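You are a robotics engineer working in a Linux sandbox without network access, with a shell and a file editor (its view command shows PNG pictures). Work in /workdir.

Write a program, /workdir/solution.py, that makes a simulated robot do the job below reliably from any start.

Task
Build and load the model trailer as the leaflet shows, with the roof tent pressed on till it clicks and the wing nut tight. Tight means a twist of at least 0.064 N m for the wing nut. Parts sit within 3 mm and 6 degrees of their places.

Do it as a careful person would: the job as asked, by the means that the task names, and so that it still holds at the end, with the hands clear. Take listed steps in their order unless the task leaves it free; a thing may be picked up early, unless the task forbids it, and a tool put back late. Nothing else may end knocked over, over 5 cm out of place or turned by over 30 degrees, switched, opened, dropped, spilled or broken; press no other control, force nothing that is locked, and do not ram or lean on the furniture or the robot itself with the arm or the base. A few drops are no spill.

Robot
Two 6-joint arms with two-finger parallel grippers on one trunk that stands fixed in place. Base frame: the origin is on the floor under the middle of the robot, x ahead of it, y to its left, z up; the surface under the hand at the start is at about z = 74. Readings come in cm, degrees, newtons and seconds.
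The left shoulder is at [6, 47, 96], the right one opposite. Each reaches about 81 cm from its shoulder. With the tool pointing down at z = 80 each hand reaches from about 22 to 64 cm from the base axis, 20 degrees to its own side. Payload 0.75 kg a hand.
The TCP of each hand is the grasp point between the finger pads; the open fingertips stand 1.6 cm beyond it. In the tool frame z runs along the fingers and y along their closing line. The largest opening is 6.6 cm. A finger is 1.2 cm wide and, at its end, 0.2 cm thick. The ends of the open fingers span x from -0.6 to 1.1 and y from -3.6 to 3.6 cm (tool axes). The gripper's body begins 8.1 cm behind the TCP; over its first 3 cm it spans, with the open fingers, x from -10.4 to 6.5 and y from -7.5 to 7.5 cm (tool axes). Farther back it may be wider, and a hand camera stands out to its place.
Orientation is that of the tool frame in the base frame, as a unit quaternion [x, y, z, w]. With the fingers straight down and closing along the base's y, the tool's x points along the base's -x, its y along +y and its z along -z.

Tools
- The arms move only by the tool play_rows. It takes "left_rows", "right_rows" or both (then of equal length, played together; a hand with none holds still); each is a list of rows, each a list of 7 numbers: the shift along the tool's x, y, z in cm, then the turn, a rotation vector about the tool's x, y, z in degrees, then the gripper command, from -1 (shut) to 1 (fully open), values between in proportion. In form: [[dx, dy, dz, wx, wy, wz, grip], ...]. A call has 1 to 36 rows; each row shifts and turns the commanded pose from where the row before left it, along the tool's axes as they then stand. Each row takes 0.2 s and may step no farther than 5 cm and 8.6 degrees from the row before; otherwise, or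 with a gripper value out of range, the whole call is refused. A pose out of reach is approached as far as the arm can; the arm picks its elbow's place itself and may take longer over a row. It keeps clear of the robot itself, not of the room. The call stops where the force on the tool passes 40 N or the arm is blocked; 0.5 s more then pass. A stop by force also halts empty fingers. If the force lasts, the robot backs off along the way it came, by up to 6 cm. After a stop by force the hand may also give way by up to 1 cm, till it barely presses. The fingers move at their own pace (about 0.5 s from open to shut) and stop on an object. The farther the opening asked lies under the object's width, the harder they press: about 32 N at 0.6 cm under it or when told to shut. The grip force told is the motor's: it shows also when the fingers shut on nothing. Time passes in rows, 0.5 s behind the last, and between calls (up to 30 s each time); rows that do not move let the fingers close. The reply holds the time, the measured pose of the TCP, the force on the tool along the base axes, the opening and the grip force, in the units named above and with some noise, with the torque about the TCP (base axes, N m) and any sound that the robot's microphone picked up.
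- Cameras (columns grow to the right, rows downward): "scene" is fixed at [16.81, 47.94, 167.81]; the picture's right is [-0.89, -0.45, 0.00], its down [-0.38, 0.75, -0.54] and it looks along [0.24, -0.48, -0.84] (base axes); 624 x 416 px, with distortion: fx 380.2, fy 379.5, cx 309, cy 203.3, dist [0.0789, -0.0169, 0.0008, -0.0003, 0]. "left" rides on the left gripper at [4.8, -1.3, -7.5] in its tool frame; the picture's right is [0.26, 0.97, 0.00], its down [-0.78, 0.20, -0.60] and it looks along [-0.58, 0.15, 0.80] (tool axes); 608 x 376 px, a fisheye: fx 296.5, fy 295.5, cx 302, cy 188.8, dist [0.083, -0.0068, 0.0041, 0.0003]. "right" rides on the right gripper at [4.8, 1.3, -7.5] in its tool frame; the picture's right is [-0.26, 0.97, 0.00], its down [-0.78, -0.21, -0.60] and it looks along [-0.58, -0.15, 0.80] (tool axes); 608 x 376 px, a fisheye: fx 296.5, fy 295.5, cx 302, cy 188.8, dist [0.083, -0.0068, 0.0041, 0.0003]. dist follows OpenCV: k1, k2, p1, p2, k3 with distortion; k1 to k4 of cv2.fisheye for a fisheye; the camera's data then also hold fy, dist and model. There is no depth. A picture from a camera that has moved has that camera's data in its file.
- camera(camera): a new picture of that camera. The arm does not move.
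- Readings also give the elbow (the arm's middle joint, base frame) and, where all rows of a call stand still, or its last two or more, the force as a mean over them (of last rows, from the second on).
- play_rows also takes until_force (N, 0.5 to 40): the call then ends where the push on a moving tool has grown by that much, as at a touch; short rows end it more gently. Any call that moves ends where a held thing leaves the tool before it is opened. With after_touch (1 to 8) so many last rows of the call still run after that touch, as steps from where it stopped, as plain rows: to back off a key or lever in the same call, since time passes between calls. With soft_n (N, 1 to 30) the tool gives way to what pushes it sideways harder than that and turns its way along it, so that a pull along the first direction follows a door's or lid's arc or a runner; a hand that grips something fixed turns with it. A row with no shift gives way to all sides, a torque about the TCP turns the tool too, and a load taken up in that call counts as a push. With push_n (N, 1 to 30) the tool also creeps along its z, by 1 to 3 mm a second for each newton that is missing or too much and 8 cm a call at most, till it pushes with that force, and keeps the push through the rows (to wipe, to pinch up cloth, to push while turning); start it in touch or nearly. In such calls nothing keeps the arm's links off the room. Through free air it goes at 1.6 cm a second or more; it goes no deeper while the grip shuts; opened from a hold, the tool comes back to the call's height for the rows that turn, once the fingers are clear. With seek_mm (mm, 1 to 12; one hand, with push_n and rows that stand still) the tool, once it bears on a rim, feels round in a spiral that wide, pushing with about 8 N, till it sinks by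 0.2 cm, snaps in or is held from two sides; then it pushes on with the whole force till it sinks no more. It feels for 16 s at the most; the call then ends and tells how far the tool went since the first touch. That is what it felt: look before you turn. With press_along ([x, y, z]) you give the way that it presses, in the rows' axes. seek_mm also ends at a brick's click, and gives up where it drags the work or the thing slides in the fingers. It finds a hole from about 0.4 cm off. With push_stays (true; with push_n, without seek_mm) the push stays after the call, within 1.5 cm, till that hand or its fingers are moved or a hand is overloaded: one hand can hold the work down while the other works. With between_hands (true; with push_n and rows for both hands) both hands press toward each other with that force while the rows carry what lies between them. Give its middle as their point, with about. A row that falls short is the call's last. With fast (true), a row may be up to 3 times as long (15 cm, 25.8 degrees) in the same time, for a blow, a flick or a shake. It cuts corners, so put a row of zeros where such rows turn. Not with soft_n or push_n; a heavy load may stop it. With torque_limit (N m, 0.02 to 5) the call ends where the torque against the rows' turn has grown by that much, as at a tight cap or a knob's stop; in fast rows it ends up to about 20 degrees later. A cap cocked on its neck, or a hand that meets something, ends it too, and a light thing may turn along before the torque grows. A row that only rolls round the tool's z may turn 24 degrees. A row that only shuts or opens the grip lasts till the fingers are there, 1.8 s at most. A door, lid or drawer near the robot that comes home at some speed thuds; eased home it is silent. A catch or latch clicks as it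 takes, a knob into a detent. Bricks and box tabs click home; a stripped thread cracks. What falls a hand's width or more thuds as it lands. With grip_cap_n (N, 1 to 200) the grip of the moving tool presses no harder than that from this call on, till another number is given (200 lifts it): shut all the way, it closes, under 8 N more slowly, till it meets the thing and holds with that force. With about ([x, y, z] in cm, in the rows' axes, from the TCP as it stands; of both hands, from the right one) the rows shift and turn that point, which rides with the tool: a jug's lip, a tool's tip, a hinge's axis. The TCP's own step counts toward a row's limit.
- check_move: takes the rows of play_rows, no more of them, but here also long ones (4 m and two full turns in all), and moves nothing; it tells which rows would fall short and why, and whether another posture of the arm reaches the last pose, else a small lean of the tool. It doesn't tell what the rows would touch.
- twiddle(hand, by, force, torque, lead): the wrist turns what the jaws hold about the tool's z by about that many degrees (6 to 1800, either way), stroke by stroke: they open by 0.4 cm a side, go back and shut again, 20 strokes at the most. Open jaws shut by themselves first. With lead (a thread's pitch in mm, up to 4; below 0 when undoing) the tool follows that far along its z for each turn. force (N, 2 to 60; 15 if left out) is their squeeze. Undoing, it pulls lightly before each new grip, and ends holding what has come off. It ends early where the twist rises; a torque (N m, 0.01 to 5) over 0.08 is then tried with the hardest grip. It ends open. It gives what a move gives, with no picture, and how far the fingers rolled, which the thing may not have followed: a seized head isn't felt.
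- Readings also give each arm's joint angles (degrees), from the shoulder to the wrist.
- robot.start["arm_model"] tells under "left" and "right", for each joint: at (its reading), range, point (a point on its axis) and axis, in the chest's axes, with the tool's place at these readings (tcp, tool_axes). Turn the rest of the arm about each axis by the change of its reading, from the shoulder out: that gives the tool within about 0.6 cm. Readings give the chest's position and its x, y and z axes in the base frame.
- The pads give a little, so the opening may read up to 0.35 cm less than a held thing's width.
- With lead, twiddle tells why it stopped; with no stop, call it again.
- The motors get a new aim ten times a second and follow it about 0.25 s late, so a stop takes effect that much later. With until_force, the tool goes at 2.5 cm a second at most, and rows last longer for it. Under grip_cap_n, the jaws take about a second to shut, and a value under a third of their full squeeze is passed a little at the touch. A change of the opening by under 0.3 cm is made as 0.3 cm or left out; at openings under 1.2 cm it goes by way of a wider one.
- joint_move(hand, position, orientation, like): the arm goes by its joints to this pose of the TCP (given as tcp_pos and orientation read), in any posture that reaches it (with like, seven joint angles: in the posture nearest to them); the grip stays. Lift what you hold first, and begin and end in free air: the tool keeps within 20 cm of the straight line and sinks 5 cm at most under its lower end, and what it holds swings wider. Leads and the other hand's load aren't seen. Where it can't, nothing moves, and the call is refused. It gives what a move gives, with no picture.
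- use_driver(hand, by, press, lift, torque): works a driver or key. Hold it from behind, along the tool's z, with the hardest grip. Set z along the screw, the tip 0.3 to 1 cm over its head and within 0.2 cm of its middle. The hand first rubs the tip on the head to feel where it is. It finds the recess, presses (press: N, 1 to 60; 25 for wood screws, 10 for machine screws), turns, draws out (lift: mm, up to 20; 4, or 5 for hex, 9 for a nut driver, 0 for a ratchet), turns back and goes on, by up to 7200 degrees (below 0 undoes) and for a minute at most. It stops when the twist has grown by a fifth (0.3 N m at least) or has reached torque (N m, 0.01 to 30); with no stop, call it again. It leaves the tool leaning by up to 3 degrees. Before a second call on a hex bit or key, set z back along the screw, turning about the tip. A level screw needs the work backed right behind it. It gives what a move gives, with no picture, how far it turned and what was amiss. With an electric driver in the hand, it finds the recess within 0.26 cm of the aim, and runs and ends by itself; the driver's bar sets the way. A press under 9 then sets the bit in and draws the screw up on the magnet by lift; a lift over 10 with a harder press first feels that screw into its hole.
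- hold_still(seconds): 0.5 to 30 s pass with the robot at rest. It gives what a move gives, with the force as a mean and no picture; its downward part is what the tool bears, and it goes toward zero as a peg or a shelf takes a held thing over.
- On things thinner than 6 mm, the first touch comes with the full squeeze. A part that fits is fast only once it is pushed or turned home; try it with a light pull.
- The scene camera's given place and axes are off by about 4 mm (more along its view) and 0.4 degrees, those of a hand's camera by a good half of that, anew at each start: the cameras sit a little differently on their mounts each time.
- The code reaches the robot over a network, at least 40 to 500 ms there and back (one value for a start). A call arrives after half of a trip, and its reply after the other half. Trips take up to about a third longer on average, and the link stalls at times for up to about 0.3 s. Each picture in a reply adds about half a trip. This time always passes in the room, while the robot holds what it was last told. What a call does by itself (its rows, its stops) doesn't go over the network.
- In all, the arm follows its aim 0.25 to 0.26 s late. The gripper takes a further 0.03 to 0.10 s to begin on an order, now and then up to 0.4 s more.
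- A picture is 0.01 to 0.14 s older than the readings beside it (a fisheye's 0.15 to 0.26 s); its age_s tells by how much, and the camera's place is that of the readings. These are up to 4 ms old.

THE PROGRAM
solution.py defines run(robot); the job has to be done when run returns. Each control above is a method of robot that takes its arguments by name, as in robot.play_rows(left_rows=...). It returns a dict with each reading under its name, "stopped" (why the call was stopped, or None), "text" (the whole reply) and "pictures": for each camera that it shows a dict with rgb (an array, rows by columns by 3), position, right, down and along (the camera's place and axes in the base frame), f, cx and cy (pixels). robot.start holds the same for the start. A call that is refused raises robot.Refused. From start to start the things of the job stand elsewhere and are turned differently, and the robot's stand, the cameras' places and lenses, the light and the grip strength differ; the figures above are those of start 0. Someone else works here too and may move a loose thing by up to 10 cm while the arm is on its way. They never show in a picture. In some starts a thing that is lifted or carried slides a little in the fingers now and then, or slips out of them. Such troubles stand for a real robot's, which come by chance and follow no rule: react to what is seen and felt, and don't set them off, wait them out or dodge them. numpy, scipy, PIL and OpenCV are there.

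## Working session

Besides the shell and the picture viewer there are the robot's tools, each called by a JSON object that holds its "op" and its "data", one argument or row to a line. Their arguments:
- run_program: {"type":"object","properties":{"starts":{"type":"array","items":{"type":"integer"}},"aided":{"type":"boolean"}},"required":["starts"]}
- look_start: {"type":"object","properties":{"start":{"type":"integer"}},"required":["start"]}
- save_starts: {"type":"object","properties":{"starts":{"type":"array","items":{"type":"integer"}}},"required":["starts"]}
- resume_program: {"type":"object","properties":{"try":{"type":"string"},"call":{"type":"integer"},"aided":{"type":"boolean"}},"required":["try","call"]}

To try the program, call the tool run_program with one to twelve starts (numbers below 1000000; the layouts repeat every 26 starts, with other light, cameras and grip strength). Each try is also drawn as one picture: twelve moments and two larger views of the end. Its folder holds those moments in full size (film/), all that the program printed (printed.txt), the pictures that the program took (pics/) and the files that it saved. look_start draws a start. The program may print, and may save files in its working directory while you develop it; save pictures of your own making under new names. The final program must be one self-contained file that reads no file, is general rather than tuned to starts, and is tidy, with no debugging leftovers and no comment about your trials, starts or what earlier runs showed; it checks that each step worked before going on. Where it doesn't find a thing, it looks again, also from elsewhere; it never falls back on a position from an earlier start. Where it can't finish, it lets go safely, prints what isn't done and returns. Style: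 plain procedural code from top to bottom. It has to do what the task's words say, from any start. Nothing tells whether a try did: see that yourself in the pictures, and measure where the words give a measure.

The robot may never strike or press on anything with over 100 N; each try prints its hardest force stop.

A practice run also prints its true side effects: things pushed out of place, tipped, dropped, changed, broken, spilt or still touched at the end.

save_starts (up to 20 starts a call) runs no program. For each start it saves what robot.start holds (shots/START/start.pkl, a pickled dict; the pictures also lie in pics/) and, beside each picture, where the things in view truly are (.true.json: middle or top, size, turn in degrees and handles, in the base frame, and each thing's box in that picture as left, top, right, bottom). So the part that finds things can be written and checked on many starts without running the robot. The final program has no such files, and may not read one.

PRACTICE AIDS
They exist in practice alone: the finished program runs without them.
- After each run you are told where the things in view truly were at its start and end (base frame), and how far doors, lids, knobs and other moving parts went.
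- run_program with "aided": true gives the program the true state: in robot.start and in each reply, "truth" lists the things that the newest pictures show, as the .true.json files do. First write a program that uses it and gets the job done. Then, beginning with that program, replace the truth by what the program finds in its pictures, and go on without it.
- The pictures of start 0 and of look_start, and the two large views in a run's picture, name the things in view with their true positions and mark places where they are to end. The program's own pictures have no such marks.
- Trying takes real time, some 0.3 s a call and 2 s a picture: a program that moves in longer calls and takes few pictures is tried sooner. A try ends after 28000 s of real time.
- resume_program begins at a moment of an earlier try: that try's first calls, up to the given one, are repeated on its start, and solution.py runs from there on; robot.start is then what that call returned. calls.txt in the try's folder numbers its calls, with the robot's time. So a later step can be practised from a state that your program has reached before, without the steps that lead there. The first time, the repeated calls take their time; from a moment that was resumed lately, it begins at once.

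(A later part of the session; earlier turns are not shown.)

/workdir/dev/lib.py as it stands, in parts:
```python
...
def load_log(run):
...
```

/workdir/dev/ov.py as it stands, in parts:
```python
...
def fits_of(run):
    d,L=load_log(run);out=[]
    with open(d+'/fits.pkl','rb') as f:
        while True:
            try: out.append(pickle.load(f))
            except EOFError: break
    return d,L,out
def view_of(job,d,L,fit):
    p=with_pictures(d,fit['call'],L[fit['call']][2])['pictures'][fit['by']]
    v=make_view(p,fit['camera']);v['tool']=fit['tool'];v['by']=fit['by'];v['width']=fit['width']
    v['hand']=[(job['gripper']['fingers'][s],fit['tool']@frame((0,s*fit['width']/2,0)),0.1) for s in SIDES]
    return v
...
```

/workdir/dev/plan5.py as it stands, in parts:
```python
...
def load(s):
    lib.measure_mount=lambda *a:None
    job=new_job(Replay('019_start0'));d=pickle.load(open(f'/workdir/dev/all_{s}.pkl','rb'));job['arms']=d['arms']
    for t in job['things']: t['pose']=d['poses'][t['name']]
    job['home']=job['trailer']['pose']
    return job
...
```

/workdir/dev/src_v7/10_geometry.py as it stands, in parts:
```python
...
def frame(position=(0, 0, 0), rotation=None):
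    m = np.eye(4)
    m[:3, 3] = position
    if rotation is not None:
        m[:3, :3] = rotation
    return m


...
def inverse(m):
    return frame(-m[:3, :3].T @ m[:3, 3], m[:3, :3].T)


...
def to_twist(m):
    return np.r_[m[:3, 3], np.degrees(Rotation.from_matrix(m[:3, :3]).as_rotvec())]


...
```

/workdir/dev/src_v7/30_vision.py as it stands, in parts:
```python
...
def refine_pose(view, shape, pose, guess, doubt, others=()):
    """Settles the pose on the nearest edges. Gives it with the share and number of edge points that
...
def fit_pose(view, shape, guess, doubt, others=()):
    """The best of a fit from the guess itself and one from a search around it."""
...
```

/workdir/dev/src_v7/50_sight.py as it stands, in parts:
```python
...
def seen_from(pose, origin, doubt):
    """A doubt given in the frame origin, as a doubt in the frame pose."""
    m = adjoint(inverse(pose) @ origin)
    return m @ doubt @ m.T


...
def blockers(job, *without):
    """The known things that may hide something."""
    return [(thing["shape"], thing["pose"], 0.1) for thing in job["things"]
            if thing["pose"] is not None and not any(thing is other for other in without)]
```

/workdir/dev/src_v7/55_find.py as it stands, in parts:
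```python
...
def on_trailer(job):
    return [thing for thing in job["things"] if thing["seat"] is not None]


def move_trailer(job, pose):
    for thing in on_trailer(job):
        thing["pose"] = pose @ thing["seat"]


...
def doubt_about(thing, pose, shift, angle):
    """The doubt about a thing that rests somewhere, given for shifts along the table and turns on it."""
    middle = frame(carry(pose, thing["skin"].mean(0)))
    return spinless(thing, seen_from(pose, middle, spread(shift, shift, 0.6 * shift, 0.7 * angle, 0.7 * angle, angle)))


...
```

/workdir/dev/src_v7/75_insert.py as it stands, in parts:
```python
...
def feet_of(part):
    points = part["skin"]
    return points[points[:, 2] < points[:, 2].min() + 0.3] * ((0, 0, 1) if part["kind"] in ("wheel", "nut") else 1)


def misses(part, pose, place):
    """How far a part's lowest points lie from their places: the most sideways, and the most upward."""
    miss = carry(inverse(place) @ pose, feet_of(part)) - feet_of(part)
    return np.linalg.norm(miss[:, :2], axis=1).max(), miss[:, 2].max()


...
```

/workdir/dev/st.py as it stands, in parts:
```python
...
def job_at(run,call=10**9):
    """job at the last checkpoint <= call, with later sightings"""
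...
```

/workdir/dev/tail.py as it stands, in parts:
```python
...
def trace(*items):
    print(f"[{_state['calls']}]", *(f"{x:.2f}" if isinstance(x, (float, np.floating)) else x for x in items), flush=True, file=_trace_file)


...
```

View /workdir/v/a.png

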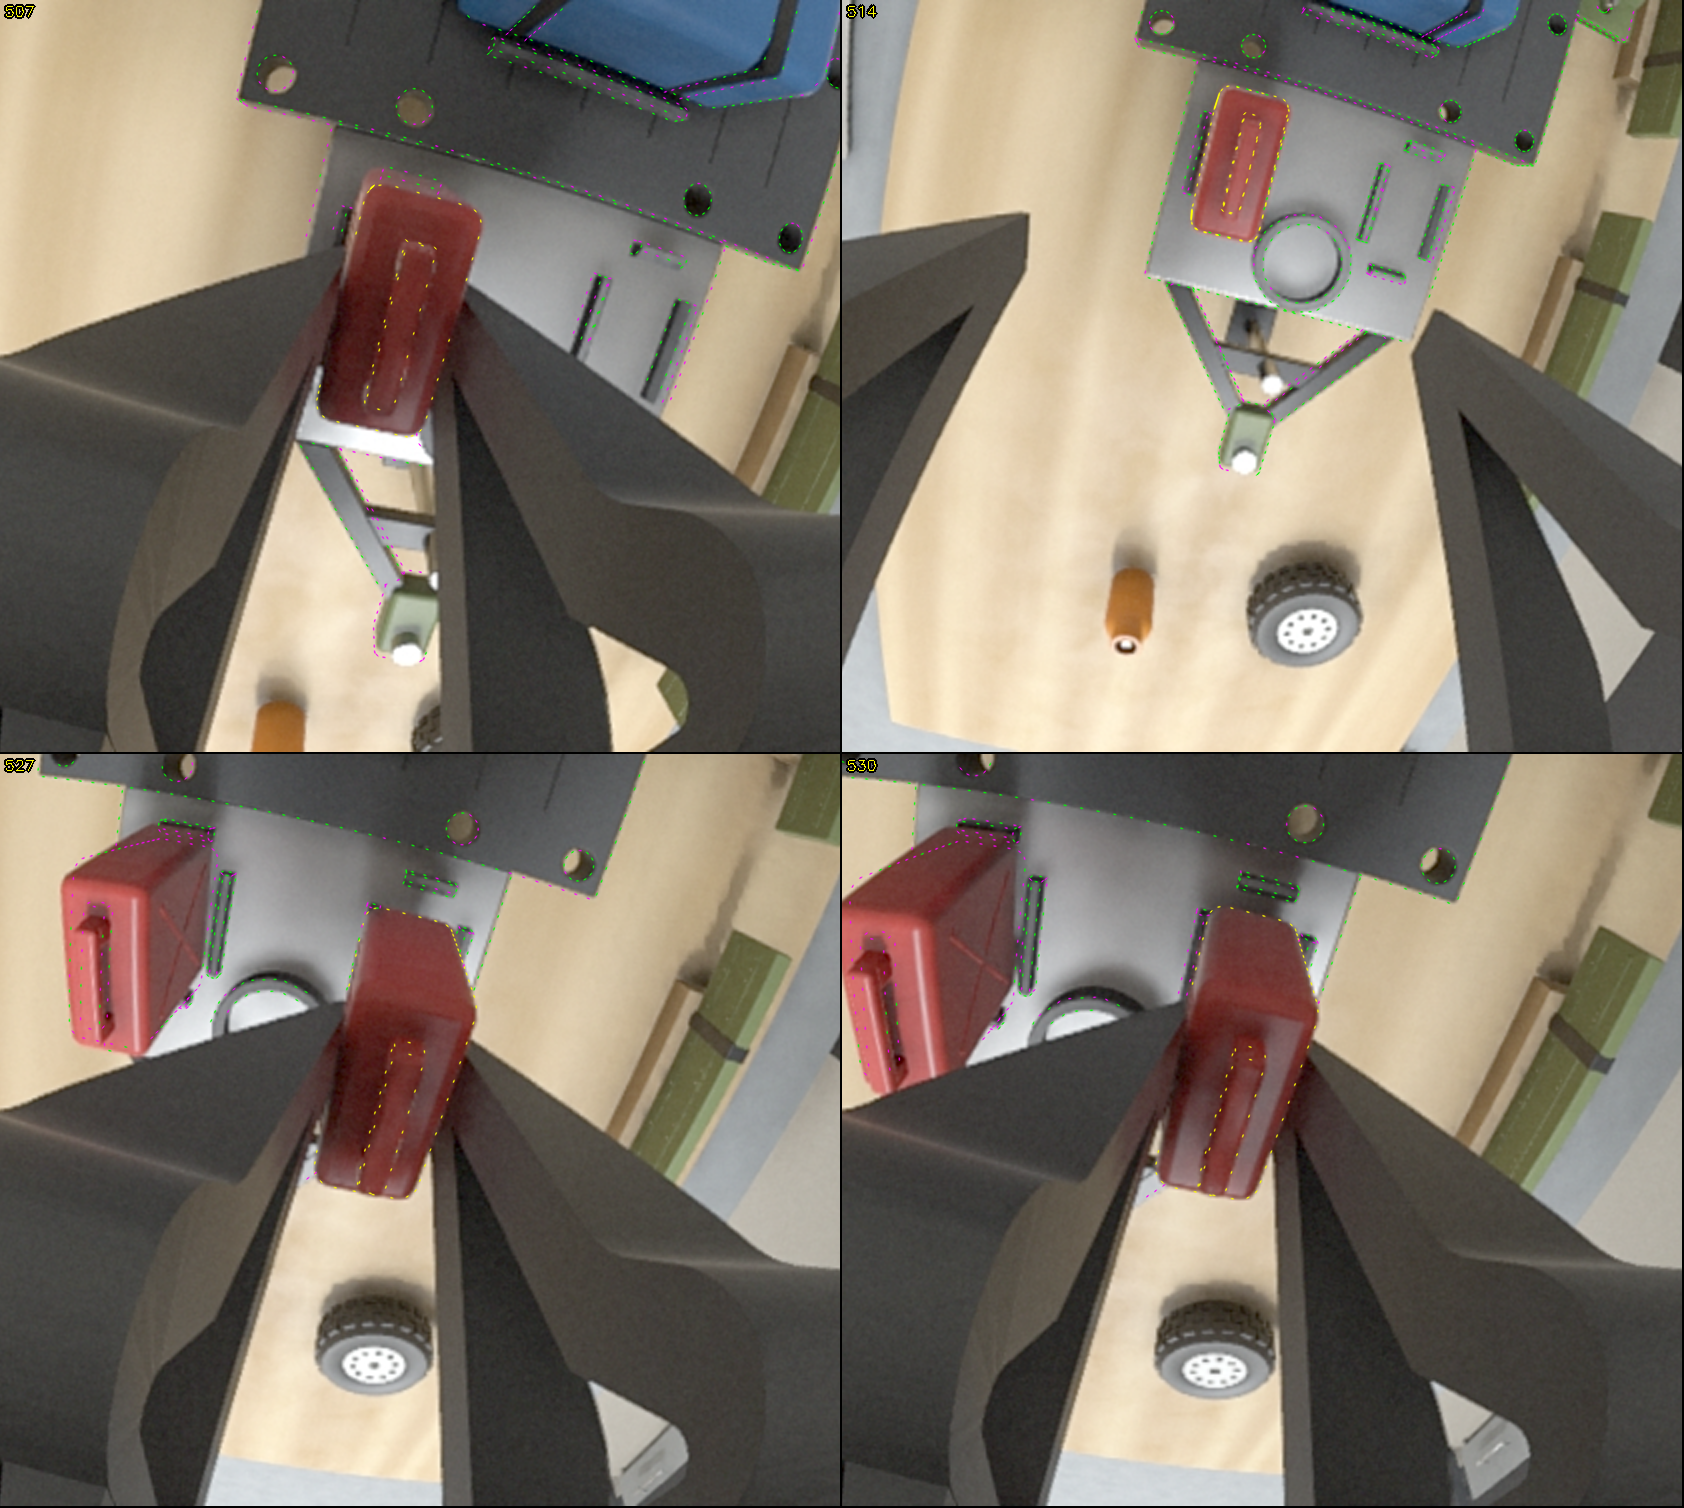

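```bash
cd /workdir; cat src/40_arms.py src/10_geometry.py; cd dev; cat q.py; python3 q.py 030_start168 622 642
```

```text
# ---------------------------------------------------------------------------------------------
# The arms. Joint angles are true ones unless they are called "read": true = read + offsets.
# ---------------------------------------------------------------------------------------------
HANDS = ("left", "right")
SHOULDERS = {"left": np.array([6, 47, 96]), "right": np.array([6, -47, 96])}
UPPER_ARM, FOREARM, HAND_LENGTH, ELBOW_BEND = 30.585, 30.0, 19.97, 11.23
JOINT_LIMITS = np.array([(-110, -60, ELBOW_BEND + 14, -110, 12, -168), (110, 67, 160, 110, 120, 168)])
FRICTION_LAG = np.array([0.09, 0.7, 0.27, 0.1, 0.17, 0.1])
LEAST_STEP = np.array([0.04, 0.12, 0.1, 0.1, 0.1, 0.15])
MOST_BIAS = np.array([0.6, 1.5, 1.8, 1.5, 1.2, 1.2])
WIDE_OPEN = 6.6


def other_hand(hand):
    return HANDS[hand == "left"]


def elbow_pose(hand, q):
    return frame(SHOULDERS[hand]) @ turn(2, q[0]) @ turn(1, q[1] + ELBOW_BEND) @ frame((0, 0, UPPER_ARM))


def arm_pose(hand, q):
    """The tool's frame at these joint angles."""
    wrist = elbow_pose(hand, q) @ turn(1, q[2] - ELBOW_BEND) @ frame((0, 0, FOREARM))
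    return wrist @ turn(2, q[3]) @ turn(1, q[4]) @ turn(2, q[5]) @ frame((0, 0, HAND_LENGTH))


def arm_joints(hand, poses):
    """Joint angles for one tool frame or many. Out of reach, the elbow comes out straight."""
    wrist = poses[..., :3, 3] - HAND_LENGTH * poses[..., :3, 2] - SHOULDERS[hand]
    waist = np.arctan2(wrist[..., 1], wrist[..., 0])
    bend = np.arccos(np.clip(((wrist**2).sum(-1) - UPPER_ARM**2 - FOREARM**2) / (2 * UPPER_ARM * FOREARM), -1, 1))
    upper = np.arctan2(np.hypot(wrist[..., 0], wrist[..., 1]), wrist[..., 2])
    upper -= np.arctan2(FOREARM * np.sin(bend), UPPER_ARM + FOREARM * np.cos(bend))
    c, s, down, out = np.cos(waist), np.sin(waist), np.cos(upper + bend), np.sin(upper + bend)
    forearm = np.stack([c * down, s * down, -out, -s, c, 0 * c, c * out, s * out, down], -1)
    m = forearm.reshape(*np.shape(c), 3, 3) @ poses[..., :3, :3]
    joints = [waist, upper, bend, np.arctan2(m[..., 1, 2], m[..., 0, 2]),
              np.arccos(np.clip(m[..., 2, 2], -1, 1)), np.arctan2(m[..., 2, 1], -m[..., 2, 0])]
    return np.degrees(np.stack(joints, -1)) + (0, -ELBOW_BEND, ELBOW_BEND, 0, 0, 0)


def strain(hand, poses):
    """How hard tool frames are for an arm: 0 well inside its ranges, infinite beyond them."""
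    joints = arm_joints(hand, poses)
    room = np.minimum(joints - JOINT_LIMITS[0], JOINT_LIMITS[1] - joints) / (10, 10, 30, 40, 20, 20)
    return np.where(room.min(-1) > 0.1, (np.clip(1 - room, 0, 1) ** 2).sum(-1), np.inf)


def read_joints(reply, hand):
    """The joint readings, sharpened by the finer reading of the TCP."""
    mirror = -1 if hand == "left" else 1
    joints = np.delete(reply[hand + "_joint angles"], 2) * (mirror, 1, 1, mirror, 1, mirror)
    here = arm_pose(hand, joints)[:3, 3]
    rates = np.array([arm_pose(hand, joints + step)[:3, 3] - here for step in 0.01 * np.eye(6)]) / 0.01
    return joints + rates @ np.linalg.solve(rates.T @ rates + 0.02 * np.eye(3), reply[hand + "_tcp_pos"] - here)


def new_arm(reply, hand):
    """sense is the way that each joint last ran; bias is where it rests from its target, friction aside."""
    read = read_joints(reply, hand)
    return {"read": read, "aim": arm_pose(hand, read), "offsets": np.zeros(6), "sense": np.ones(6),
            "bias": np.array([0, 0.4, 0, 0, 0, 0]), "opening": WIDE_OPEN, "width": reply[hand + "_gripper_width"],
            "load": None, "parked": False, "posts": []}


def tool_pose(job, hand):
    arm = job["arms"][hand]
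    return arm_pose(hand, arm["read"] + arm["offsets"])


def note_reply(job, reply):
    job["reply"] = reply
    job["snaps"] += "snap" in reply["text"] or "click" in reply["text"]
    for hand, arm in job["arms"].items():
        arm["read"], arm["width"] = read_joints(reply, hand), reply[hand + "_gripper_width"]
        if reply["stopped"]:
            arm["aim"] = arm_pose(hand, arm["read"])
    return not reply["stopped"]


def play(job, hand, aims, **options):
    """Plays rows through these commanded frames. False if a call was stopped."""
    arm, rows, last = job["arms"][hand], [], job["arms"][hand]["aim"]
    grip = float(np.clip(2 * arm["opening"] / WIDE_OPEN - 1, -1, 1))
    for aim in aims:
        distance, angle = gap(last, aim)
        for left in range(int(max(distance / 4.9, angle / 8.5)) + 1, 0, -1):
            step = to_twist(inverse(last) @ aim) / left
            last = last @ from_twist(step)
            rows.append(([*map(float, step), grip], last))
    for first in range(0, len(rows), 36):
        batch = rows[first:first + 36]
        arm["aim"] = batch[-1][1]
        reply = job["robot"].play_rows(**{hand + "_rows": [row for row, _ in batch]}, **options)
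        if not note_reply(job, reply):
            return False
        if "out of reach" in reply["text"]:
            arm["aim"] = arm_pose(hand, arm["read"])
            return False
    return True


def bearing_on(job, hand, force=6):
    """Whether the hand presses down on something, by more than its joints' friction would show."""
    return job["reply"][hand + "_wrist_force"][2] > force


def follow(job, hand, path, free=True, **options):
    """Moves through a list of joint angles. Each target leads its joint by as much as friction holds
    that joint back. A move through free air measures the joints' bias anew; what is more than a joint
    can have is put down to the robot's aim lying elsewhere than reckoned."""
    arm = job["arms"][hand]
    at, target, moved, targets = arm["read"], arm_joints(hand, arm["aim"]), np.zeros(6, bool), []
    for joints in path:
        step = joints - arm["offsets"] - at
        going = (np.abs(step) > LEAST_STEP) | (moved & (step * arm["sense"] > 0))
        turned = going & (step * arm["sense"] < 0)
        arm["sense"] = np.where(turned, -arm["sense"], arm["sense"])
        lead = arm["sense"] * FRICTION_LAG - arm["bias"]
        if turned.any() and not targets:
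            targets.append(np.where(turned, at + lead, target))
        at, moved = np.where(going, at + step, at), moved | going
        target = np.where(going, at + lead, target)
        targets.append(target)
    done = play(job, hand, [arm_pose(hand, joints) for joints in targets + targets[-1:]], **options)
    if done and free and not bearing_on(job, hand):
        bias = arm["bias"] + moved * 0.65 * np.clip(arm["read"] - at, -1.5, 1.5)
        arm["bias"] = np.clip(bias, -MOST_BIAS, MOST_BIAS)
        arm["aim"] = arm_pose(hand, target + bias - arm["bias"])
    return done


def line_path(hand, start, goal, step=2.0):
    """Joint angles along the straight way between two tool frames."""
    distance, angle = gap(start, goal)
    count = int(max(distance / step, angle / (2 * step))) + 1
    return list(arm_joints(hand, np.array([blend(start, goal, (k + 1) / count) for k in range(count)])))


def swing_path(hand, start, goal):
    """Joint angles that change evenly between two sets of them, gently at both ends."""
    marks = [arm_pose(hand, start + (goal - start) * share) for share in np.linspace(0, 1, 7)]
    distance, angle = 6 * np.max([gap(a, b) for a, b in zip(marks, marks[1:])], axis=0)
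    count = int(max(distance / 4.2, angle / 8)) + 1
    shares = np.r_[0.35, 1:count, count - 0.35, count] / count if count > 1 else (0.5, 1)
    return [start + (goal - start) * share for share in shares]


def glide(job, hand, pose, step=2.0, **options):
    return follow(job, hand, line_path(hand, tool_pose(job, hand), pose, step), **options)


def settle(job, hand, pose, tolerance=0.08, tries=3):
    """Brings the tool to rest at a pose in free air."""
    for _ in range(tries):
        distance, angle = gap(tool_pose(job, hand), pose)
        if distance < tolerance and angle < 7 * tolerance:
            break
        if not glide(job, hand, pose, 1.0):
            return False
        if bearing_on(job, hand):
            break
    return True


def relax(job, hand):
    """Aims where the tool is, so that it doesn't spring away when the fingers open."""
    arm = job["arms"][hand]
    play(job, hand, [arm_pose(hand, arm["read"] - arm["bias"])] * 2)


def set_opening(job, hand, opening, **options):
    job["arms"][hand]["opening"] = opening
    return play(job, hand, [job["arms"][hand]["aim"]] * 2, **options)


from itertools import chain, product

import cv2
import numpy as np
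from scipy.optimize import least_squares
from scipy.spatial import ConvexHull, KDTree
from scipy.spatial.transform import Rotation

# ---------------------------------------------------------------------------------------------
# Frames and cameras. Lengths are in cm, angles in degrees, frames are 4 x 4 matrices.
# ---------------------------------------------------------------------------------------------


def frame(position=(0, 0, 0), rotation=None):
    m = np.eye(4)
    m[:3, 3] = position
    if rotation is not None:
        m[:3, :3] = rotation
    return m


def turn(axis, angle):
    """The frame turned about the x (0), y (1) or z (2) axis."""
    c, s = np.cos(np.radians(angle)), np.sin(np.radians(angle))
    i, j = (axis + 1) % 3, (axis + 2) % 3
    m = np.eye(4)
    m[i, i], m[i, j], m[j, i], m[j, j] = c, -s, s, c
    return m


def flat(x, y, z, yaw=0.0):
    return frame((x, y, z)) @ turn(2, yaw)


def raised(m, height):
    return frame((0, 0, height)) @ m


def backed(m, distance):
    return m @ frame((0, 0, -distance))


def inverse(m):
    return frame(-m[:3, :3].T @ m[:3, 3], m[:3, :3].T)


def carry(m, points):
    return np.asarray(points, float) @ m[:3, :3].T + m[:3, 3]


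def from_twist(d):
    return frame(d[:3], Rotation.from_rotvec(np.radians(d[3:])).as_matrix())


def to_twist(m):
    return np.r_[m[:3, 3], np.degrees(Rotation.from_matrix(m[:3, :3]).as_rotvec())]


def gap(a, b):
    """Distance and angle between two frames."""
    d = to_twist(inverse(a) @ b)
    return np.linalg.norm(d[:3]), np.linalg.norm(d[3:])


def blend(a, b, share):
    return a @ from_twist(share * to_twist(inverse(a) @ b))


def yaw_of(m):
    return np.degrees(np.arctan2(m[1, 0] - m[0, 1], m[0, 0] + m[1, 1]))


def tilt_of(m):
    return np.degrees(np.arccos(np.clip(m[2, 2], -1, 1)))


def unit(v):
    v = np.asarray(v, float)
    return v / (np.linalg.norm(v, axis=-1, keepdims=True) + 1e-12)


def skew(v):
    return np.cross(np.eye(3), v)


def adjoint(m):
    """Turns a small twist given in the frame m into the same motion in m's parent frame."""
    r = m[:3, :3]
    return np.block([[r, np.radians(skew(m[:3, 3]) @ r)], [np.zeros((3, 3)), r]])


def spread(*sigmas):
    return np.diag(np.square(np.array(sigmas, float)))


def to_pixels(lens, p):
    """Pixels of points given in the camera's frame."""
    k = lens["dist"]
    if lens["model"] == "fisheye":
        r = np.hypot(p[..., 0], p[..., 1]) + 1e-9
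        t = np.arctan2(r, p[..., 2])
        s = t * (1 + t**2 * (k[0] + t**2 * (k[1] + t**2 * (k[2] + t**2 * k[3])))) / r
        x, y = p[..., 0] * s, p[..., 1] * s
    else:
        depth = np.maximum(p[..., 2], 1e-3)
        a, b = np.clip(p[..., 0] / depth, -1.3, 1.3), np.clip(p[..., 1] / depth, -1.3, 1.3)
        r2 = a * a + b * b
        s = 1 + r2 * (k[0] + r2 * (k[1] + r2 * k[4]))
        x = a * s + 2 * k[2] * a * b + k[3] * (r2 + 2 * a * a)
        y = b * s + 2 * k[3] * a * b + k[2] * (r2 + 2 * b * b)
    return np.stack([lens["f"] * x + lens["cx"], lens["fy"] * y + lens["cy"]], -1)


def to_rays(lens, pixels):
    """Unit directions, in the camera's frame, of pixels."""
    pixels = np.asarray(pixels, float)
    x, y = (pixels[..., 0] - lens["cx"]) / lens["f"], (pixels[..., 1] - lens["cy"]) / lens["fy"]
    fisheye = lens["model"] == "fisheye"
    k = lens["dist"][:4] if fisheye else (*lens["dist"][:2], lens["dist"][4], 0)
    d = np.hypot(x, y) + 1e-9
    t = d
    for _ in range(12):
        t = d / (1 + t**2 * (k[0] + t**2 * (k[1] + t**2 * (k[2] + t**2 * k[3]))))
    t = t if fisheye else np.arctan(t)
    return np.stack([x / d * np.sin(t), y / d * np.sin(t), np.cos(t)], -1)


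from st import *
import sys
d,L=load_log(sys.argv[1])
for c in range(int(sys.argv[2]),int(sys.argv[3])):
    n,a,r=L[c][:3]
    if n=='camera': print(c,'camera',a); continue
    h='right' if 'right_rows' in a or a.get('hand')=='right' else 'left'
    rows=a.get(h+'_rows',[])
    print(c,n,h,len(rows),{k:v for k,v in a.items() if 'rows' not in k},np.round(np.sum(rows,0)[:6],1) if len(rows) else '',r[h+'_tcp_pos'],r[h+'_joint angles'],r[h+'_wrist_force'],r[h+'_gripper_width'],r['stopped'])
622 camera {'camera': 'right'}
623 camera {'camera': 'left'}
624 play_rows right 8 {} [ -0.4   1.1   0.2   1.9 -10.9  -0.4] [43.53, -0.69, 85.98] [49.3, 59.4, 0.0, 31.2, 4.9, 87.3, -133.1] [-7.4, -10.8, 0.1] 0.48 None
625 play_rows right 3 {} [-0.3 -0.4 -1.1  0.8  0.7 -0.4] [43.52, -0.72, 86.0] [49.3, 59.2, 0.0, 31.4, 4.9, 87.3, -133.1] [13.0, 12.6, 0.9] 0.48 None
626 play_rows right 2 {} [-0.3 -0.1 -0.4  0.1  0.  -0.2] [43.43, -0.91, 86.2] [49.3, 58.1, 0.0, 33.2, 4.7, 86.5, -133.1] [14.8, 14.0, 0.1] 0.48 None
627 play_rows right 3 {} [-0.1 -0.   1.5 -0.7 -0.7 -0.1] [43.44, -0.76, 86.07] [49.4, 58.1, 0.0, 33.5, 4.7, 85.8, -133.3] [4.2, 2.8, 2.5] 0.48 None
628 play_rows right 3 {} [-0.2 -0.1  0.1 -0.2 -0.3  0.1] [43.48, -0.66, 85.93] [49.5, 59.4, 0.0, 31.2, 4.7, 87.4, -133.1] [-0.9, -5.1, 0.2] 0.48 None
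629 play_rows right 3 {} [-0.2 -0.2 -1.6  0.9  0.7 -0.2] [43.33, -0.75, 85.97] [49.5, 59.0, 0.0, 31.9, 4.7, 87.2, -132.9] [14.2, 13.1, -1.6] 0.48 None
630 play_rows right 2 {} [-0.1 -0.1  0.2  0.2 -0.  -0. ] [43.28, -0.76, 86.02] [49.5, 58.7, 0.0, 32.4, 4.7, 87.1, -132.9] [13.2, 12.6, -0.6] 0.48 None
631 play_rows right 2 {} [-0.1 -0.1  0.1  0.1 -0.  -0.1] [43.27, -0.76, 86.04] [49.5, 58.5, 0.0, 32.7, 4.7, 86.8, -132.8] [11.4, 8.3, -1.6] 0.48 None
632 play_rows right 3 {} [-0.1 -0.2 -0.8  0.3  0.1 -0.3] [43.22, -0.69, 86.35] [49.6, 58.2, 0.0, 32.9, 4.9, 86.8, -132.8] [11.6, 9.7, -2.2] 0.48 None
633 play_rows right 3 {} [-0.1  0.3  1.9 -1.3 -1.2 -0. ] [43.14, -0.53, 86.37] [49.7, 58.2, 0.0, 32.8, 5.1, 86.6, -132.9] [2.1, 0.0, 1.5] 0.48 None
634 play_rows right 3 {} [ 0.1  0.   0.3 -0.1  0.2  0. ] [43.18, -0.53, 86.23] [49.7, 58.4, 0.0, 32.6, 5.1, 86.6, -132.9] [-4.9, -9.3, 1.3] 0.48 None
635 play_rows right 3 {} [ 0.  -0.2 -1.7  0.7  0.8 -0.2] [43.13, -0.47, 86.38] [49.8, 58.6, 0.0, 31.9, 4.9, 87.2, -132.9] [14.0, 13.4, 0.2] 0.48 None
636 play_rows right 3 {} [0.2 0.1 0.2 0.2 0.2 0.2] [43.11, -0.45, 86.44] [49.8, 58.5, 0.0, 32.0, 4.9, 87.2, -133.1] [12.1, 10.2, -0.5] 0.48 None
637 play_rows right 3 {} [-0.1  0.5  1.9 -1.3 -1.2  0.3] [43.22, -0.52, 85.85] [49.7, 59.2, 0.0, 31.9, 4.9, 86.9, -133.1] [7.7, 5.3, 5.3] 0.48 None
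638 play_rows right 3 {} [ 0.  -0.   0.2  0.1  0.1  0. ] [43.23, -0.51, 85.85] [49.7, 59.1, 0.0, 32.0, 4.9, 86.8, -133.2] [5.4, 2.8, 7.5] 0.48 None
639 play_rows right 5 {} [ 0.1  0.   0.8 -0.2 -0.2  0.1] [43.27, -0.44, 85.79] [49.7, 58.9, 0.0, 32.5, 5.0, 86.2, -133.4] [5.9, 3.3, 13.8] 0.49 None
640 camera {'camera': 'right'}
641 camera {'camera': 'left'}
```

```bash
cd /workdir; cat src/45_space.py; cat dev/t13.py; cat dev/lib.py | head -60; grep -h "stand \|DRAW\|drawn" runs/030_start161/trace.txt
```

```text
# ---------------------------------------------------------------------------------------------
# Free space: a map of how high things stand, against which the hand and its load are checked.
# ---------------------------------------------------------------------------------------------
CELL, MAP_CORNER, MAP_SIZE = 0.1, np.array([10, -75]), (900, 1500)
MARGINS = (0.1, 0.3, 0.6, 1.2, 2.0)
TRUNK = [block(10, 17.5, -75, 75, 70, 85)] + [block(10, 19.3, s * 39, s * 57, 70, 88) for s in SIDES]


def skin(solids, spacing):
    """Points spread over the surfaces of convex solids."""
    points = []
    for corners in solids:
        for a, b, c in corners[ConvexHull(corners).simplices]:
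            n = int(max(np.linalg.norm([b - a, c - a, c - b], axis=1)) / spacing * 1.5) + 1
            i, j = np.nonzero(np.add.outer(np.arange(n + 1), np.arange(n + 1)) <= n)
            points.append(a + np.outer(i, b - a) / n + np.outer(j, c - a) / n)
    points = np.concatenate([*solids, *points])
    return points[np.unique(np.round(points / spacing), axis=0, return_index=True)[1]]


def gripper_model():
    """The fingers and the housing as shapes, and surface points of a finger and of the gripper's body."""
    finger = finger_solids(1)
    tip, root = skin([np.concatenate(finger)], 0.25), skin(finger, 0.6)
    body = [block(-2.2, 2.2, -7.5, 7.5, -10.2, -7.0), block(3.6, 6.5, -3.6, 3.6, -11, -6.8),
            block(-10.4, 6.5, -3.2, 3.2, -15, -9.6), block(-3.5, 3.5, -3.5, 3.5, -24, -9.6)]
    return {"fingers": {side: make_shape(finger_solids(side)) for side in SIDES}, "housing": make_shape(body, spacing=5),
            "finger": np.vstack([tip[tip[:, 2] > -2], root[root[:, 2] < -2]]), "body": skin(body, 1.2)}


def height_map(job, without=(), bottoms=(0, np.inf)):
    """For each of the margins, the height of the things when they are grown by that margin.
    Only solids count whose bottoms lie between the given heights."""
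    heights = np.full(MAP_SIZE, job["board"]["pose"][2, 3] - BOARD_THICK, np.float32)
    solids = [carry(thing["pose"], solid) for thing in job["things"] for solid in thing["shape"]["solids"]
              if thing["pose"] is not None and thing["name"] not in without]
    solids = [solid for solid in TRUNK + solids if bottoms[0] < solid[:, 2].min() < bottoms[1]]
    for solid in sorted(solids, key=lambda solid: solid[:, 2].max()):
        cells = np.round((solid[:, 1::-1] - MAP_CORNER[::-1]) / CELL).astype(np.int32)
        cv2.fillConvexPoly(heights, cv2.convexHull(cells), float(solid[:, 2].max()))
    grown, kernels = [], [cv2.getStructuringElement(kind, (3, 3)) for kind in (cv2.MORPH_CROSS, cv2.MORPH_RECT)]
    for step in range(1, round(MARGINS[-1] / CELL) + 1):
        heights = cv2.dilate(heights, kernels[step % 2])
        if round(step * CELL, 2) in MARGINS:
            grown.append(heights + step * CELL)
    return grown


def heights_over(heights, points):
    cells = np.clip(np.round((points[:, :2] - MAP_CORNER) / CELL).astype(int), 0, np.array(MAP_SIZE) - 1)
    return points[:, 2] - heights[cells[:, 0], cells[:, 1]]


def headroom(heights, points):
    """How far the lowest of the points lies above a height map."""
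    return heights_over(heights, points).min()


def finger_points(job, *openings):
    finger = job["gripper"]["finger"]
    return np.vstack([(finger + (0, opening / 2, 0)) * (1, side, 1) for side in SIDES for opening in openings])


def clearance(job, space, pose, fingers):
    """0 if the hand at this pose would touch something, up to 3 with ample room."""
    fingers, body = carry(pose, fingers), carry(pose, job["gripper"]["body"])
    level = 0
    while level < 3 and headroom(space[level], fingers) > 0 and headroom(space[level + 2], body) > 0:
        level += 1
    return level


def limb_points(job, hand, joints):
    """Points on an arm from its elbow to its fingertips."""
    tool = arm_pose(hand, joints)
    forearm = np.linspace(backed(tool, HAND_LENGTH)[:3, 3], elbow_pose(hand, joints)[:3, 3], 8)
    gripper = np.vstack([job["gripper"]["body"][::3], finger_points(job, WIDE_OPEN)[::9]])
    return np.vstack([carry(tool, gripper), *(forearm[:, None] + 5 * unit(slab(1, 1, -1, 1)))])


def within_reach(hand, pose):
    """The pose, drawn level toward the shoulder as far as the arm needs it."""
    wrist = pose[:3, 3] - HAND_LENGTH * pose[:3, 2] - SHOULDERS[hand]
    allowed = np.sqrt(max(59.5**2 - wrist[2] ** 2, 1)) / np.hypot(wrist[0], wrist[1])
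    return frame((*wrist[:2] * min(0, allowed - 1), 0)) @ pose


def travel_path(job, hand, goal):
    """Joint angles of the lowest way to a pose that keeps well above everything: up, across, down."""
    arm, start = job["arms"][hand], tool_pose(job, hand)
    load = arm["load"]
    heights = height_map(job, [load["name"]] if load else [])[-1]
    points = [finger_points(job, arm["width"], arm["opening"])[::5], job["gripper"]["body"][::2]]
    points = np.vstack(points + ([carry(arm["hold"], load["skin"])] if load else []))
    ends = []
    for pose in (start, goal):
        rise = max(0.0, -headroom(heights, carry(pose, points)) + 0.3)
        ends.append(within_reach(hand, raised(pose, rise)) if rise else pose)
    for level in min(end[2, 3] for end in ends) + np.arange(0, 30, 2.0):
        up, over = (within_reach(hand, raised(end, level - end[2, 3])) if level > end[2, 3] else end for end in ends)
        across = swing_path(hand, arm_joints(hand, up), arm_joints(hand, over))
        if all(headroom(heights, carry(arm_pose(hand, joints), points)) > -0.3 for joints in across):
            break
    corners = [(start, ends[0]), (ends[0], up), None, (over, ends[1]), (ends[1], goal)]
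    return [joints for pair in corners if pair is None or gap(*pair)[0] > 0.05
            for joints in (line_path(hand, *pair) if pair else across)]


def travel(job, hand, goal):
    """Takes a hand to a pose, after the other one has made way."""
    if not job["arms"][other_hand(hand)]["parked"]:
        park(job, other_hand(hand))
    job["arms"][hand]["parked"] = False
    return follow(job, hand, travel_path(job, hand, goal))


def pointing(yaw, lean=0.0, toward=0.0):
    """The tool pointing down, then leaning toward a bearing. At yaw 0 its camera faces away from the robot."""
    return turn(2, toward) @ turn(1, -lean) @ turn(2, yaw - toward) @ turn(1, 180)


def park(job, hand):
    side = 1 if hand == "left" else -1
    job["arms"][hand]["parked"] = True
    return follow(job, hand, travel_path(job, hand, frame((32, 42 * side, 100)) @ pointing(0)))


from st import *
import lib
lib.trace=lambda *a:print(*a)
job=job_at('030_start161',1094)
nut=thing(job,'nut 1');print(to_twist(nut['pose']),to_twist(inverse(job['board']['pose'])@nut['pose']),to_twist(job['trailer']['pose']))
place=flat(*STEPS[17][2])
move_trailer(job,level_trailer(job))
goals=likenesses(nut,job['trailer']['pose']@raised(place,0.45))
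print('goal',goals[0][:3,3], np.linalg.norm(goals[0][:3,3]+(0,0,2.36+19.97)-SHOULDERS['right']))
print('seat',seat_costs(goals,nut).min((0,2)))
space=height_map(job,['nut 1'])
c=hold_costs([nut['pose']],nut)[0];print('hold',c.min(1),np.isfinite(c).sum(1), grip_cost(job,space,nut,nut['pose']))
sc=seat_costs(goals,nut)
for k in np.flatnonzero(np.isfinite(sc).any((0,1))):
    g=sc[:,1,k].argmin();print(k,sc[g,1,k],cramping(job,space,nut,goals[g],k,0.4))
rp=relay_poses(job,nut,space);print(len(rp),{tuple(np.round(p[:3,3],0)) for p in rp})
top(job)
"""all source sections in one namespace, with the file names kept for tracebacks"""
import glob as _g, os as _o
for _f in sorted(_g.glob('/workdir/src/*.py')):
    if _o.path.basename(_f) < _o.environ.get('UPTO','99'): exec(compile(open(_f).read(),_f,'exec'))
np.set_printoptions(suppress=True,linewidth=200,precision=2)
def draw(view,items,scale=2,g=.6,others=()):
    im=np.ascontiguousarray((255*(view['lens']['rgb']/255.)**g).astype(np.uint8)[:,:,::-1])
    im=cv2.resize(im,None,fx=scale,fy=scale,interpolation=cv2.INTER_CUBIC)
    for shape,pose,*rest in items:
        idx=visible_edges(view,shape,pose,others)
        if not len(idx): continue
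        px,n,w,m=project_edges(view,shape,pose,idx);pl,cl=edge_peaks(view,px,n,6)
        hit=((np.abs(pl)<1)*np.minimum(1,3*cl)).max(1)
        for p,nn,h in zip(px,n,hit):
            t=np.array([nn[1],-nn[0]])*1.2;a=((p+.5)*scale-.5-t)*16;b=((p+.5)*scale-.5+t)*16
            cv2.line(im,tuple(a.astype(int)),tuple(b.astype(int)),rest[0] if rest else (0,255,0) if h>.5 else (255,0,255),1,cv2.LINE_AA,4)
    return im
def crop(im,view,shape,pose,n=380,scale=2,pad=12):
    px=to_pixels(view['lens'],carry(inverse(view['camera'])@pose,shape['points']))
    px=px[in_picture(view,px,0)]
    if not len(px): return np.zeros((n,n,3),np.uint8)
    c=(px.min(0)+px.max(0))/2;h=(px.max(0)-px.min(0)).max()/2+pad;s=n/2/h/scale
    return cv2.warpAffine(im,np.array([[s,0,n/2-c[0]*scale*s],[0,s,n/2-c[1]*scale*s]]),(n,n),flags=cv2.INTER_AREA if s<1 else cv2.INTER_LINEAR)
def label(im,t):
    cv2.putText(im,str(t),(4,16),0,.5,(0,0,0),3);cv2.putText(im,str(t),(4,16),0,.5,(0,255,255),1);return im
def tile(ims,cols,out='/workdir/v/a.png'):
    h=max(i.shape[0] for i in ims);w=max(i.shape[1] for i in ims)
    ims=[np.pad(i,((0,h-i.shape[0]+2),(0,w-i.shape[1]+2),(0,0))) for i in ims]
    while len(ims)%cols:ims.append(ims[0]*0)
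    cv2.imwrite(out,np.vstack([np.hstack(ims[i:i+cols]) for i in range(0,len(ims),cols)]))
import pickle, time, json
def trace(*items): print(*(f"{x:.2f}" if isinstance(x,(float,np.floating)) else x for x in items))
def checkpoint(*a): pass
def shown(*a): pass
_PIC={}
def load_log(run):
    out=[];d=(_g.glob(f'/workdir/runs/{run}') or _g.glob(f'/workdir/runs/{run}*'))[0]
    with open(d+'/log.pkl','rb') as f:
        while True:
            try: out.append(pickle.load(f))
            except EOFError: break
    numbers=sorted({int(_o.path.basename(p).split('_')[0]) for p in _g.glob(d+'/pics/*.png')})
    calls=[i for i,e in enumerate(out) if e[2]['pictures']]
    _PIC[d]=dict(zip(calls[::-1],numbers[::-1])) if len(calls)!=len(numbers) else dict(zip(calls,numbers))
    return d,out
def with_pictures(d,n,reply):
    reply=dict(reply);reply['pictures']={k:{**p,'rgb':cv2.imread(f'{d}/pics/{_PIC[d][n]:03d}_{k}.png')[:,:,::-1].copy()} for k,p in reply['pictures'].items()}
    return reply
class Replay:
    """feeds the replies of a logged try back to the code"""
    class Refused(Exception): pass
    class Done(Exception): pass
    def __init__(s,run,n=0):
        s.d,s.log=load_log(run);s.n=n;s.start=with_pictures(s.d,0,s.log[0][2])
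    def __getattr__(s,name):
        def call(**k):
            s.n+=1
            if s.n>=len(s.log) or s.log[s.n][0]!=name: raise s.Done(s.n)
            return with_pictures(s.d,s.n,s.log[s.n][2])
        return call
[36] stand (-5.2, -1, -10) 14.73 29.95
[36] DRAW 5.30 10.00 [ 4.96  1.85  0.    0.    0.   10.  ] [-8.9   3.3  -1.28] 20.00
[47]   drawn [ 0.19 -0.32  0.02 -0.32 -0.35 -0.75] 1.38 [-4.4, -10.5, 1.0]
[53] DRAW 0.37 0.20 [ 0.28 -0.24  0.01  0.03 -0.03  0.2 ] [-8.83  3.3  -1.23] 15.00
[123] stand (-5.8, -2, 0) 10.26 16.19
[123] DRAW 1.25 10.25 [  0.8    0.95   0.     0.     0.   -10.25] [-8.83  3.3  -1.23] 15.00
[135]   drawn [-0.09 -0.23 -0.05  0.26  0.22 -0.59] 1.38 [-6.5, -6.9, 0.3]
[141] DRAW 0.35 0.78 [-0.09 -0.34 -0.03  0.14  0.42 -0.78] [-8.68  3.3  -1.13] 5.00
[632] stand (-6.4, -2, 10) 8.12 13.27
[632] DRAW 0.57 10.74 [  0.46  -0.34   0.     0.     0.   -10.74] [-5.6   6.68  2.93] 20.00
[643]   drawn [-0.01 -0.38  0.01 -0.14  0.65 -0.49] 0.51 [-6.1, -5.9, -0.3]
[649] DRAW 0.69 3.67 [-0.34 -0.6  -0.01 -0.6  -0.05 -3.67] [-5.6  -7.1   2.86] 0.00
[888] stand (-5.8, -2.8, -26) 3.20 13.20
[888] DRAW 1.08 33.08 [-1.07 -0.1   0.    0.    0.   33.08] [-5.6   6.68  2.93] 20.00
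[900]   drawn [-0.15  0.37  0.17 -0.23 -0.69  0.42] 0.57 [-7.4, -5.9, 0.1]
[906] DRAW 1.16 6.08 [ 0.45  1.07  0.01 -0.49 -0.32  6.08] [-5.6  -6.2   2.82] 5.00
[918]   drawn [ 0.22 -0.12  0.11  0.31 -0.19  0.05] 0.51 [11.4, 6.0, -0.2]
[924] DRAW 0.31 2.64 [ 0.06  0.3   0.1  -0.1  -0.29  2.64] [-5.6  -3.6   2.86] 0.00
```

```bash
cd /workdir/dev; grep -h "out of reach" ../runs/0[23]*/trace.txt | cut -c1-220 | head; cat > /tmp/e.py <<'EOF'
from st import *
for d in sorted(_g.glob('/workdir/runs/030_*')+_g.glob('/workdir/runs/026_*')):
    _,L=load_log(d.split('/')[-1]); e=[min(r['left_joint angles'][3],r['right_joint angles'][3]) for n,a,r in L if n!='camera' and 'left_joint angles' in r]
    print(d.split('/')[-1],np.sort(e)[:6])
EOF
sed -i 's/^from st import \*/from st import *\nimport glob as _g/' /tmp/e.py; PYTHONPATH=. python3 /tmp/e.py; python3 -c "
import pickle;s=pickle.load(open('/workdir/shots/0/start.pkl','rb'));print([(j['at'],j['range']) for j in s['arm_model']['right']['joints']] if 'joints' in s['arm_model']['right'] else s['arm_model']['right'])"
```

```text
{'at': [52.64, 19.47, 0.0, 74.78, 0.05, 86.7, 52.29], 'range': [[-175.0, 175.0], [-104.0, 70.0], [0.0, 0.0], [2.0, 178.0], [-175.0, 175.0], [-105.0, 126.0], [-175.0, 175.0]], 'point': [[6.0, -47.0, -4.81], [6.0, -47.0, 0.0], [6.0, -47.0, 0.0], [15.48, -34.59, 26.3], [27.58, -18.74, 24.82], [33.63, -10.81, 24.07], [33.52, -10.94, 13.6]], 'axis': [[0.0, 0.0, 1.0], [-0.7948, 0.6068, 0.0], [0.0, 0.0, 0.0], [-0.7948, 0.6068, 0.0], [0.6052, 0.7926, -0.0742], [-0.7948, 0.6069, 0.0008], [-0.0108, -0.0128, -0.9999]], 'slides': [False, False, False, False, False, False, False], 'tcp': [33.42, -11.06, 4.1], 'tool_axes': [[-0.9999, -0.0051, 0.0101], [-0.0052, 0.9999, -0.0127], [-0.01, -0.0128, -0.9999]]}Traceback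 (most recent call last):
  File "/tmp/e.py", line 1, in <module>
    from st import *
  File "/workdir/dev/st.py", line 1, in <module>
    from lib import *
  File "/workdir/dev/lib.py", line 4, in <module>
    if _o.path.basename(_f) < _o.environ.get('UPTO','99'): exec(compile(open(_f).read(),_f,'exec'))
                                                           ~~~~^^^^^^^^^^^^^^^^^^^^^^^^^^^^^^^^^^^^
  File "/workdir/src/10_geometry.py", line 3, in <module>
    import cv2
ModuleNotFoundError: No module named 'cv2'
```

```bash
cd /workdir/dev; cp /tmp/e.py e1.py; python3 e1.py; grep -h "reach" ../runs/0*/trace.txt | cut -c1-250 | sort | uniq | head
```

```text
026_start140 [30.  30.  30.8 30.9 31.  31.2]
026_start141 [35.6 36.1 37.5 38.6 38.6 39.1]
026_start142 [36.5 40.  40.1 40.2 40.2 41. ]
026_start143 [30.4 30.4 30.4 30.4 30.4 30.4]
026_start144 [32.6 32.8 32.8 33.  33.1 33.1]
026_start145 [28.5 31.1 31.9 32.1 32.2 33.2]
026_start146 [31.8 31.9 32.8 33.  33.4 33.5]
026_start147 [36.6 40.2 40.8 40.8 41.  41.3]
026_start148 [38.9 39.  39.  39.  39.  39.1]
026_start149 [36.4 36.7 38.8 39.  40.3 40.4]
026_start150 [30.5 30.6 30.8 32.  37.5 38.5]
026_start151 [36.1 39.4 39.5 39.6 40.  40.1]
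030_start158 [38.3 38.3 38.9 40.1 40.3 40.5]
030_start159 [31.  31.2 32.1 32.2 32.3 32.3]
030_start160 [30.9 31.  32.2 37.9 38.3 39.1]
030_start161 [28.9 29.2 29.3 29.6 30.2 30.3]
030_start162 [28.  28.  28.2 28.3 28.4 28.4]
030_start163 [36.3 36.7 39.9 39.9 39.9 39.9]
030_start164 [34.7 36.2 36.7 36.9 37.  37. ]
030_start165 [35.5 37.6 38.  38.2 38.8 38.9]
030_start166 [32.  37.2 38.2 39.1 39.4 39.8]
030_start167 [21.2 26.9 27.1 27.2 27.5 27.7]
030_start168 [22.6 26.  26.4 26.7 26.8 26.8]
030_start169 [35.5 35.5 36.8 40.1 40.5 40.5]
```

```bash
cd /workdir/dev; cat > r2.py <<'EOF'
# statistics of seated parts in recorded views
from ov import *
out=[]
for run in sys.argv[2:]:
    d,L,F=fits_of(run);job=job_at(run,40);last={}
    for f in F:
        if f['label']!='trailer' or f['match']<0.4: continue
        key=tuple(np.round((inverse(f['pose'])@f['camera'])[:3,3]/3).astype(int))
        if f['call']<last.get(key,-999)+120: continue
        last[key]=f['call'];v=view_of(job,d,L,f)
        for t in job['things']: t['pose'],t['seat']=f['things'][t['name']]
        held=[t for t in job['things'] if t['seat'] is None and t['pose'] is not None and t['pose'][2,3]>79]
        move_trailer(job,f['pose'])
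        for p in on_trailer(job)[1:]:
            g=p['pose'];o=blockers(job,p)
            f0=refine_pose(v,p['shape'],g,g,doubt_about(p,g,0.07,0.8),o)
            if f0['match']==0 or f0['count']/f0['match']<20: continue
            fit=fit_pose(v,p['shape'],g,doubt_about(p,g,0.3,6),o)
            a,h=misses(p,fit['pose'],g)
            sd=max(np.sqrt(np.trace(seen_from(frame(foot),np.eye(4),fit['doubt'])[:3,:3])) for foot in feet_of(p)[::3])
            out.append(dict(run=run,call=f['call'],name=p['name'],kind=p['kind'],m0=f0['match'],n0=f0['count']/f0['match'],m=fit['match'],n=fit['count'],aside=a,high=h,sd=sd,tw=to_twist(inverse(g)@fit['pose']),eye=(inverse(g)@v['camera'])[:3,3],held=len(held),doubt=fit['doubt'],info=fit['info']))
    pickle.dump(out,open(sys.argv[1],'wb'));print(run,len(out),flush=True)
EOF
(time python3 r2.py /tmp/r2a.pkl 030_start160 030_start158 030_start159 030_start161 030_start162 030_start163 > /tmp/r2a.txt 2>&1 &) ; time python3 r2.py /tmp/r2b.pkl 030_start168 030_start164 030_start165 030_start166 030_start167 030_start169; cat /tmp/r2a.txt
```

```text
030_start168 355
030_start164 696
030_start165 1049
030_start166 1372
030_start167 1675
030_start169 2019
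030_start160 354
030_start158 741
030_start159 1009
030_start161 1330
030_start162 1513
030_start163 1830
real	4m26.520s
user	4m17.761s
sys	0m1.792s

real	4m32.194s
user	4m36.230s
sys	0m1.671s
```

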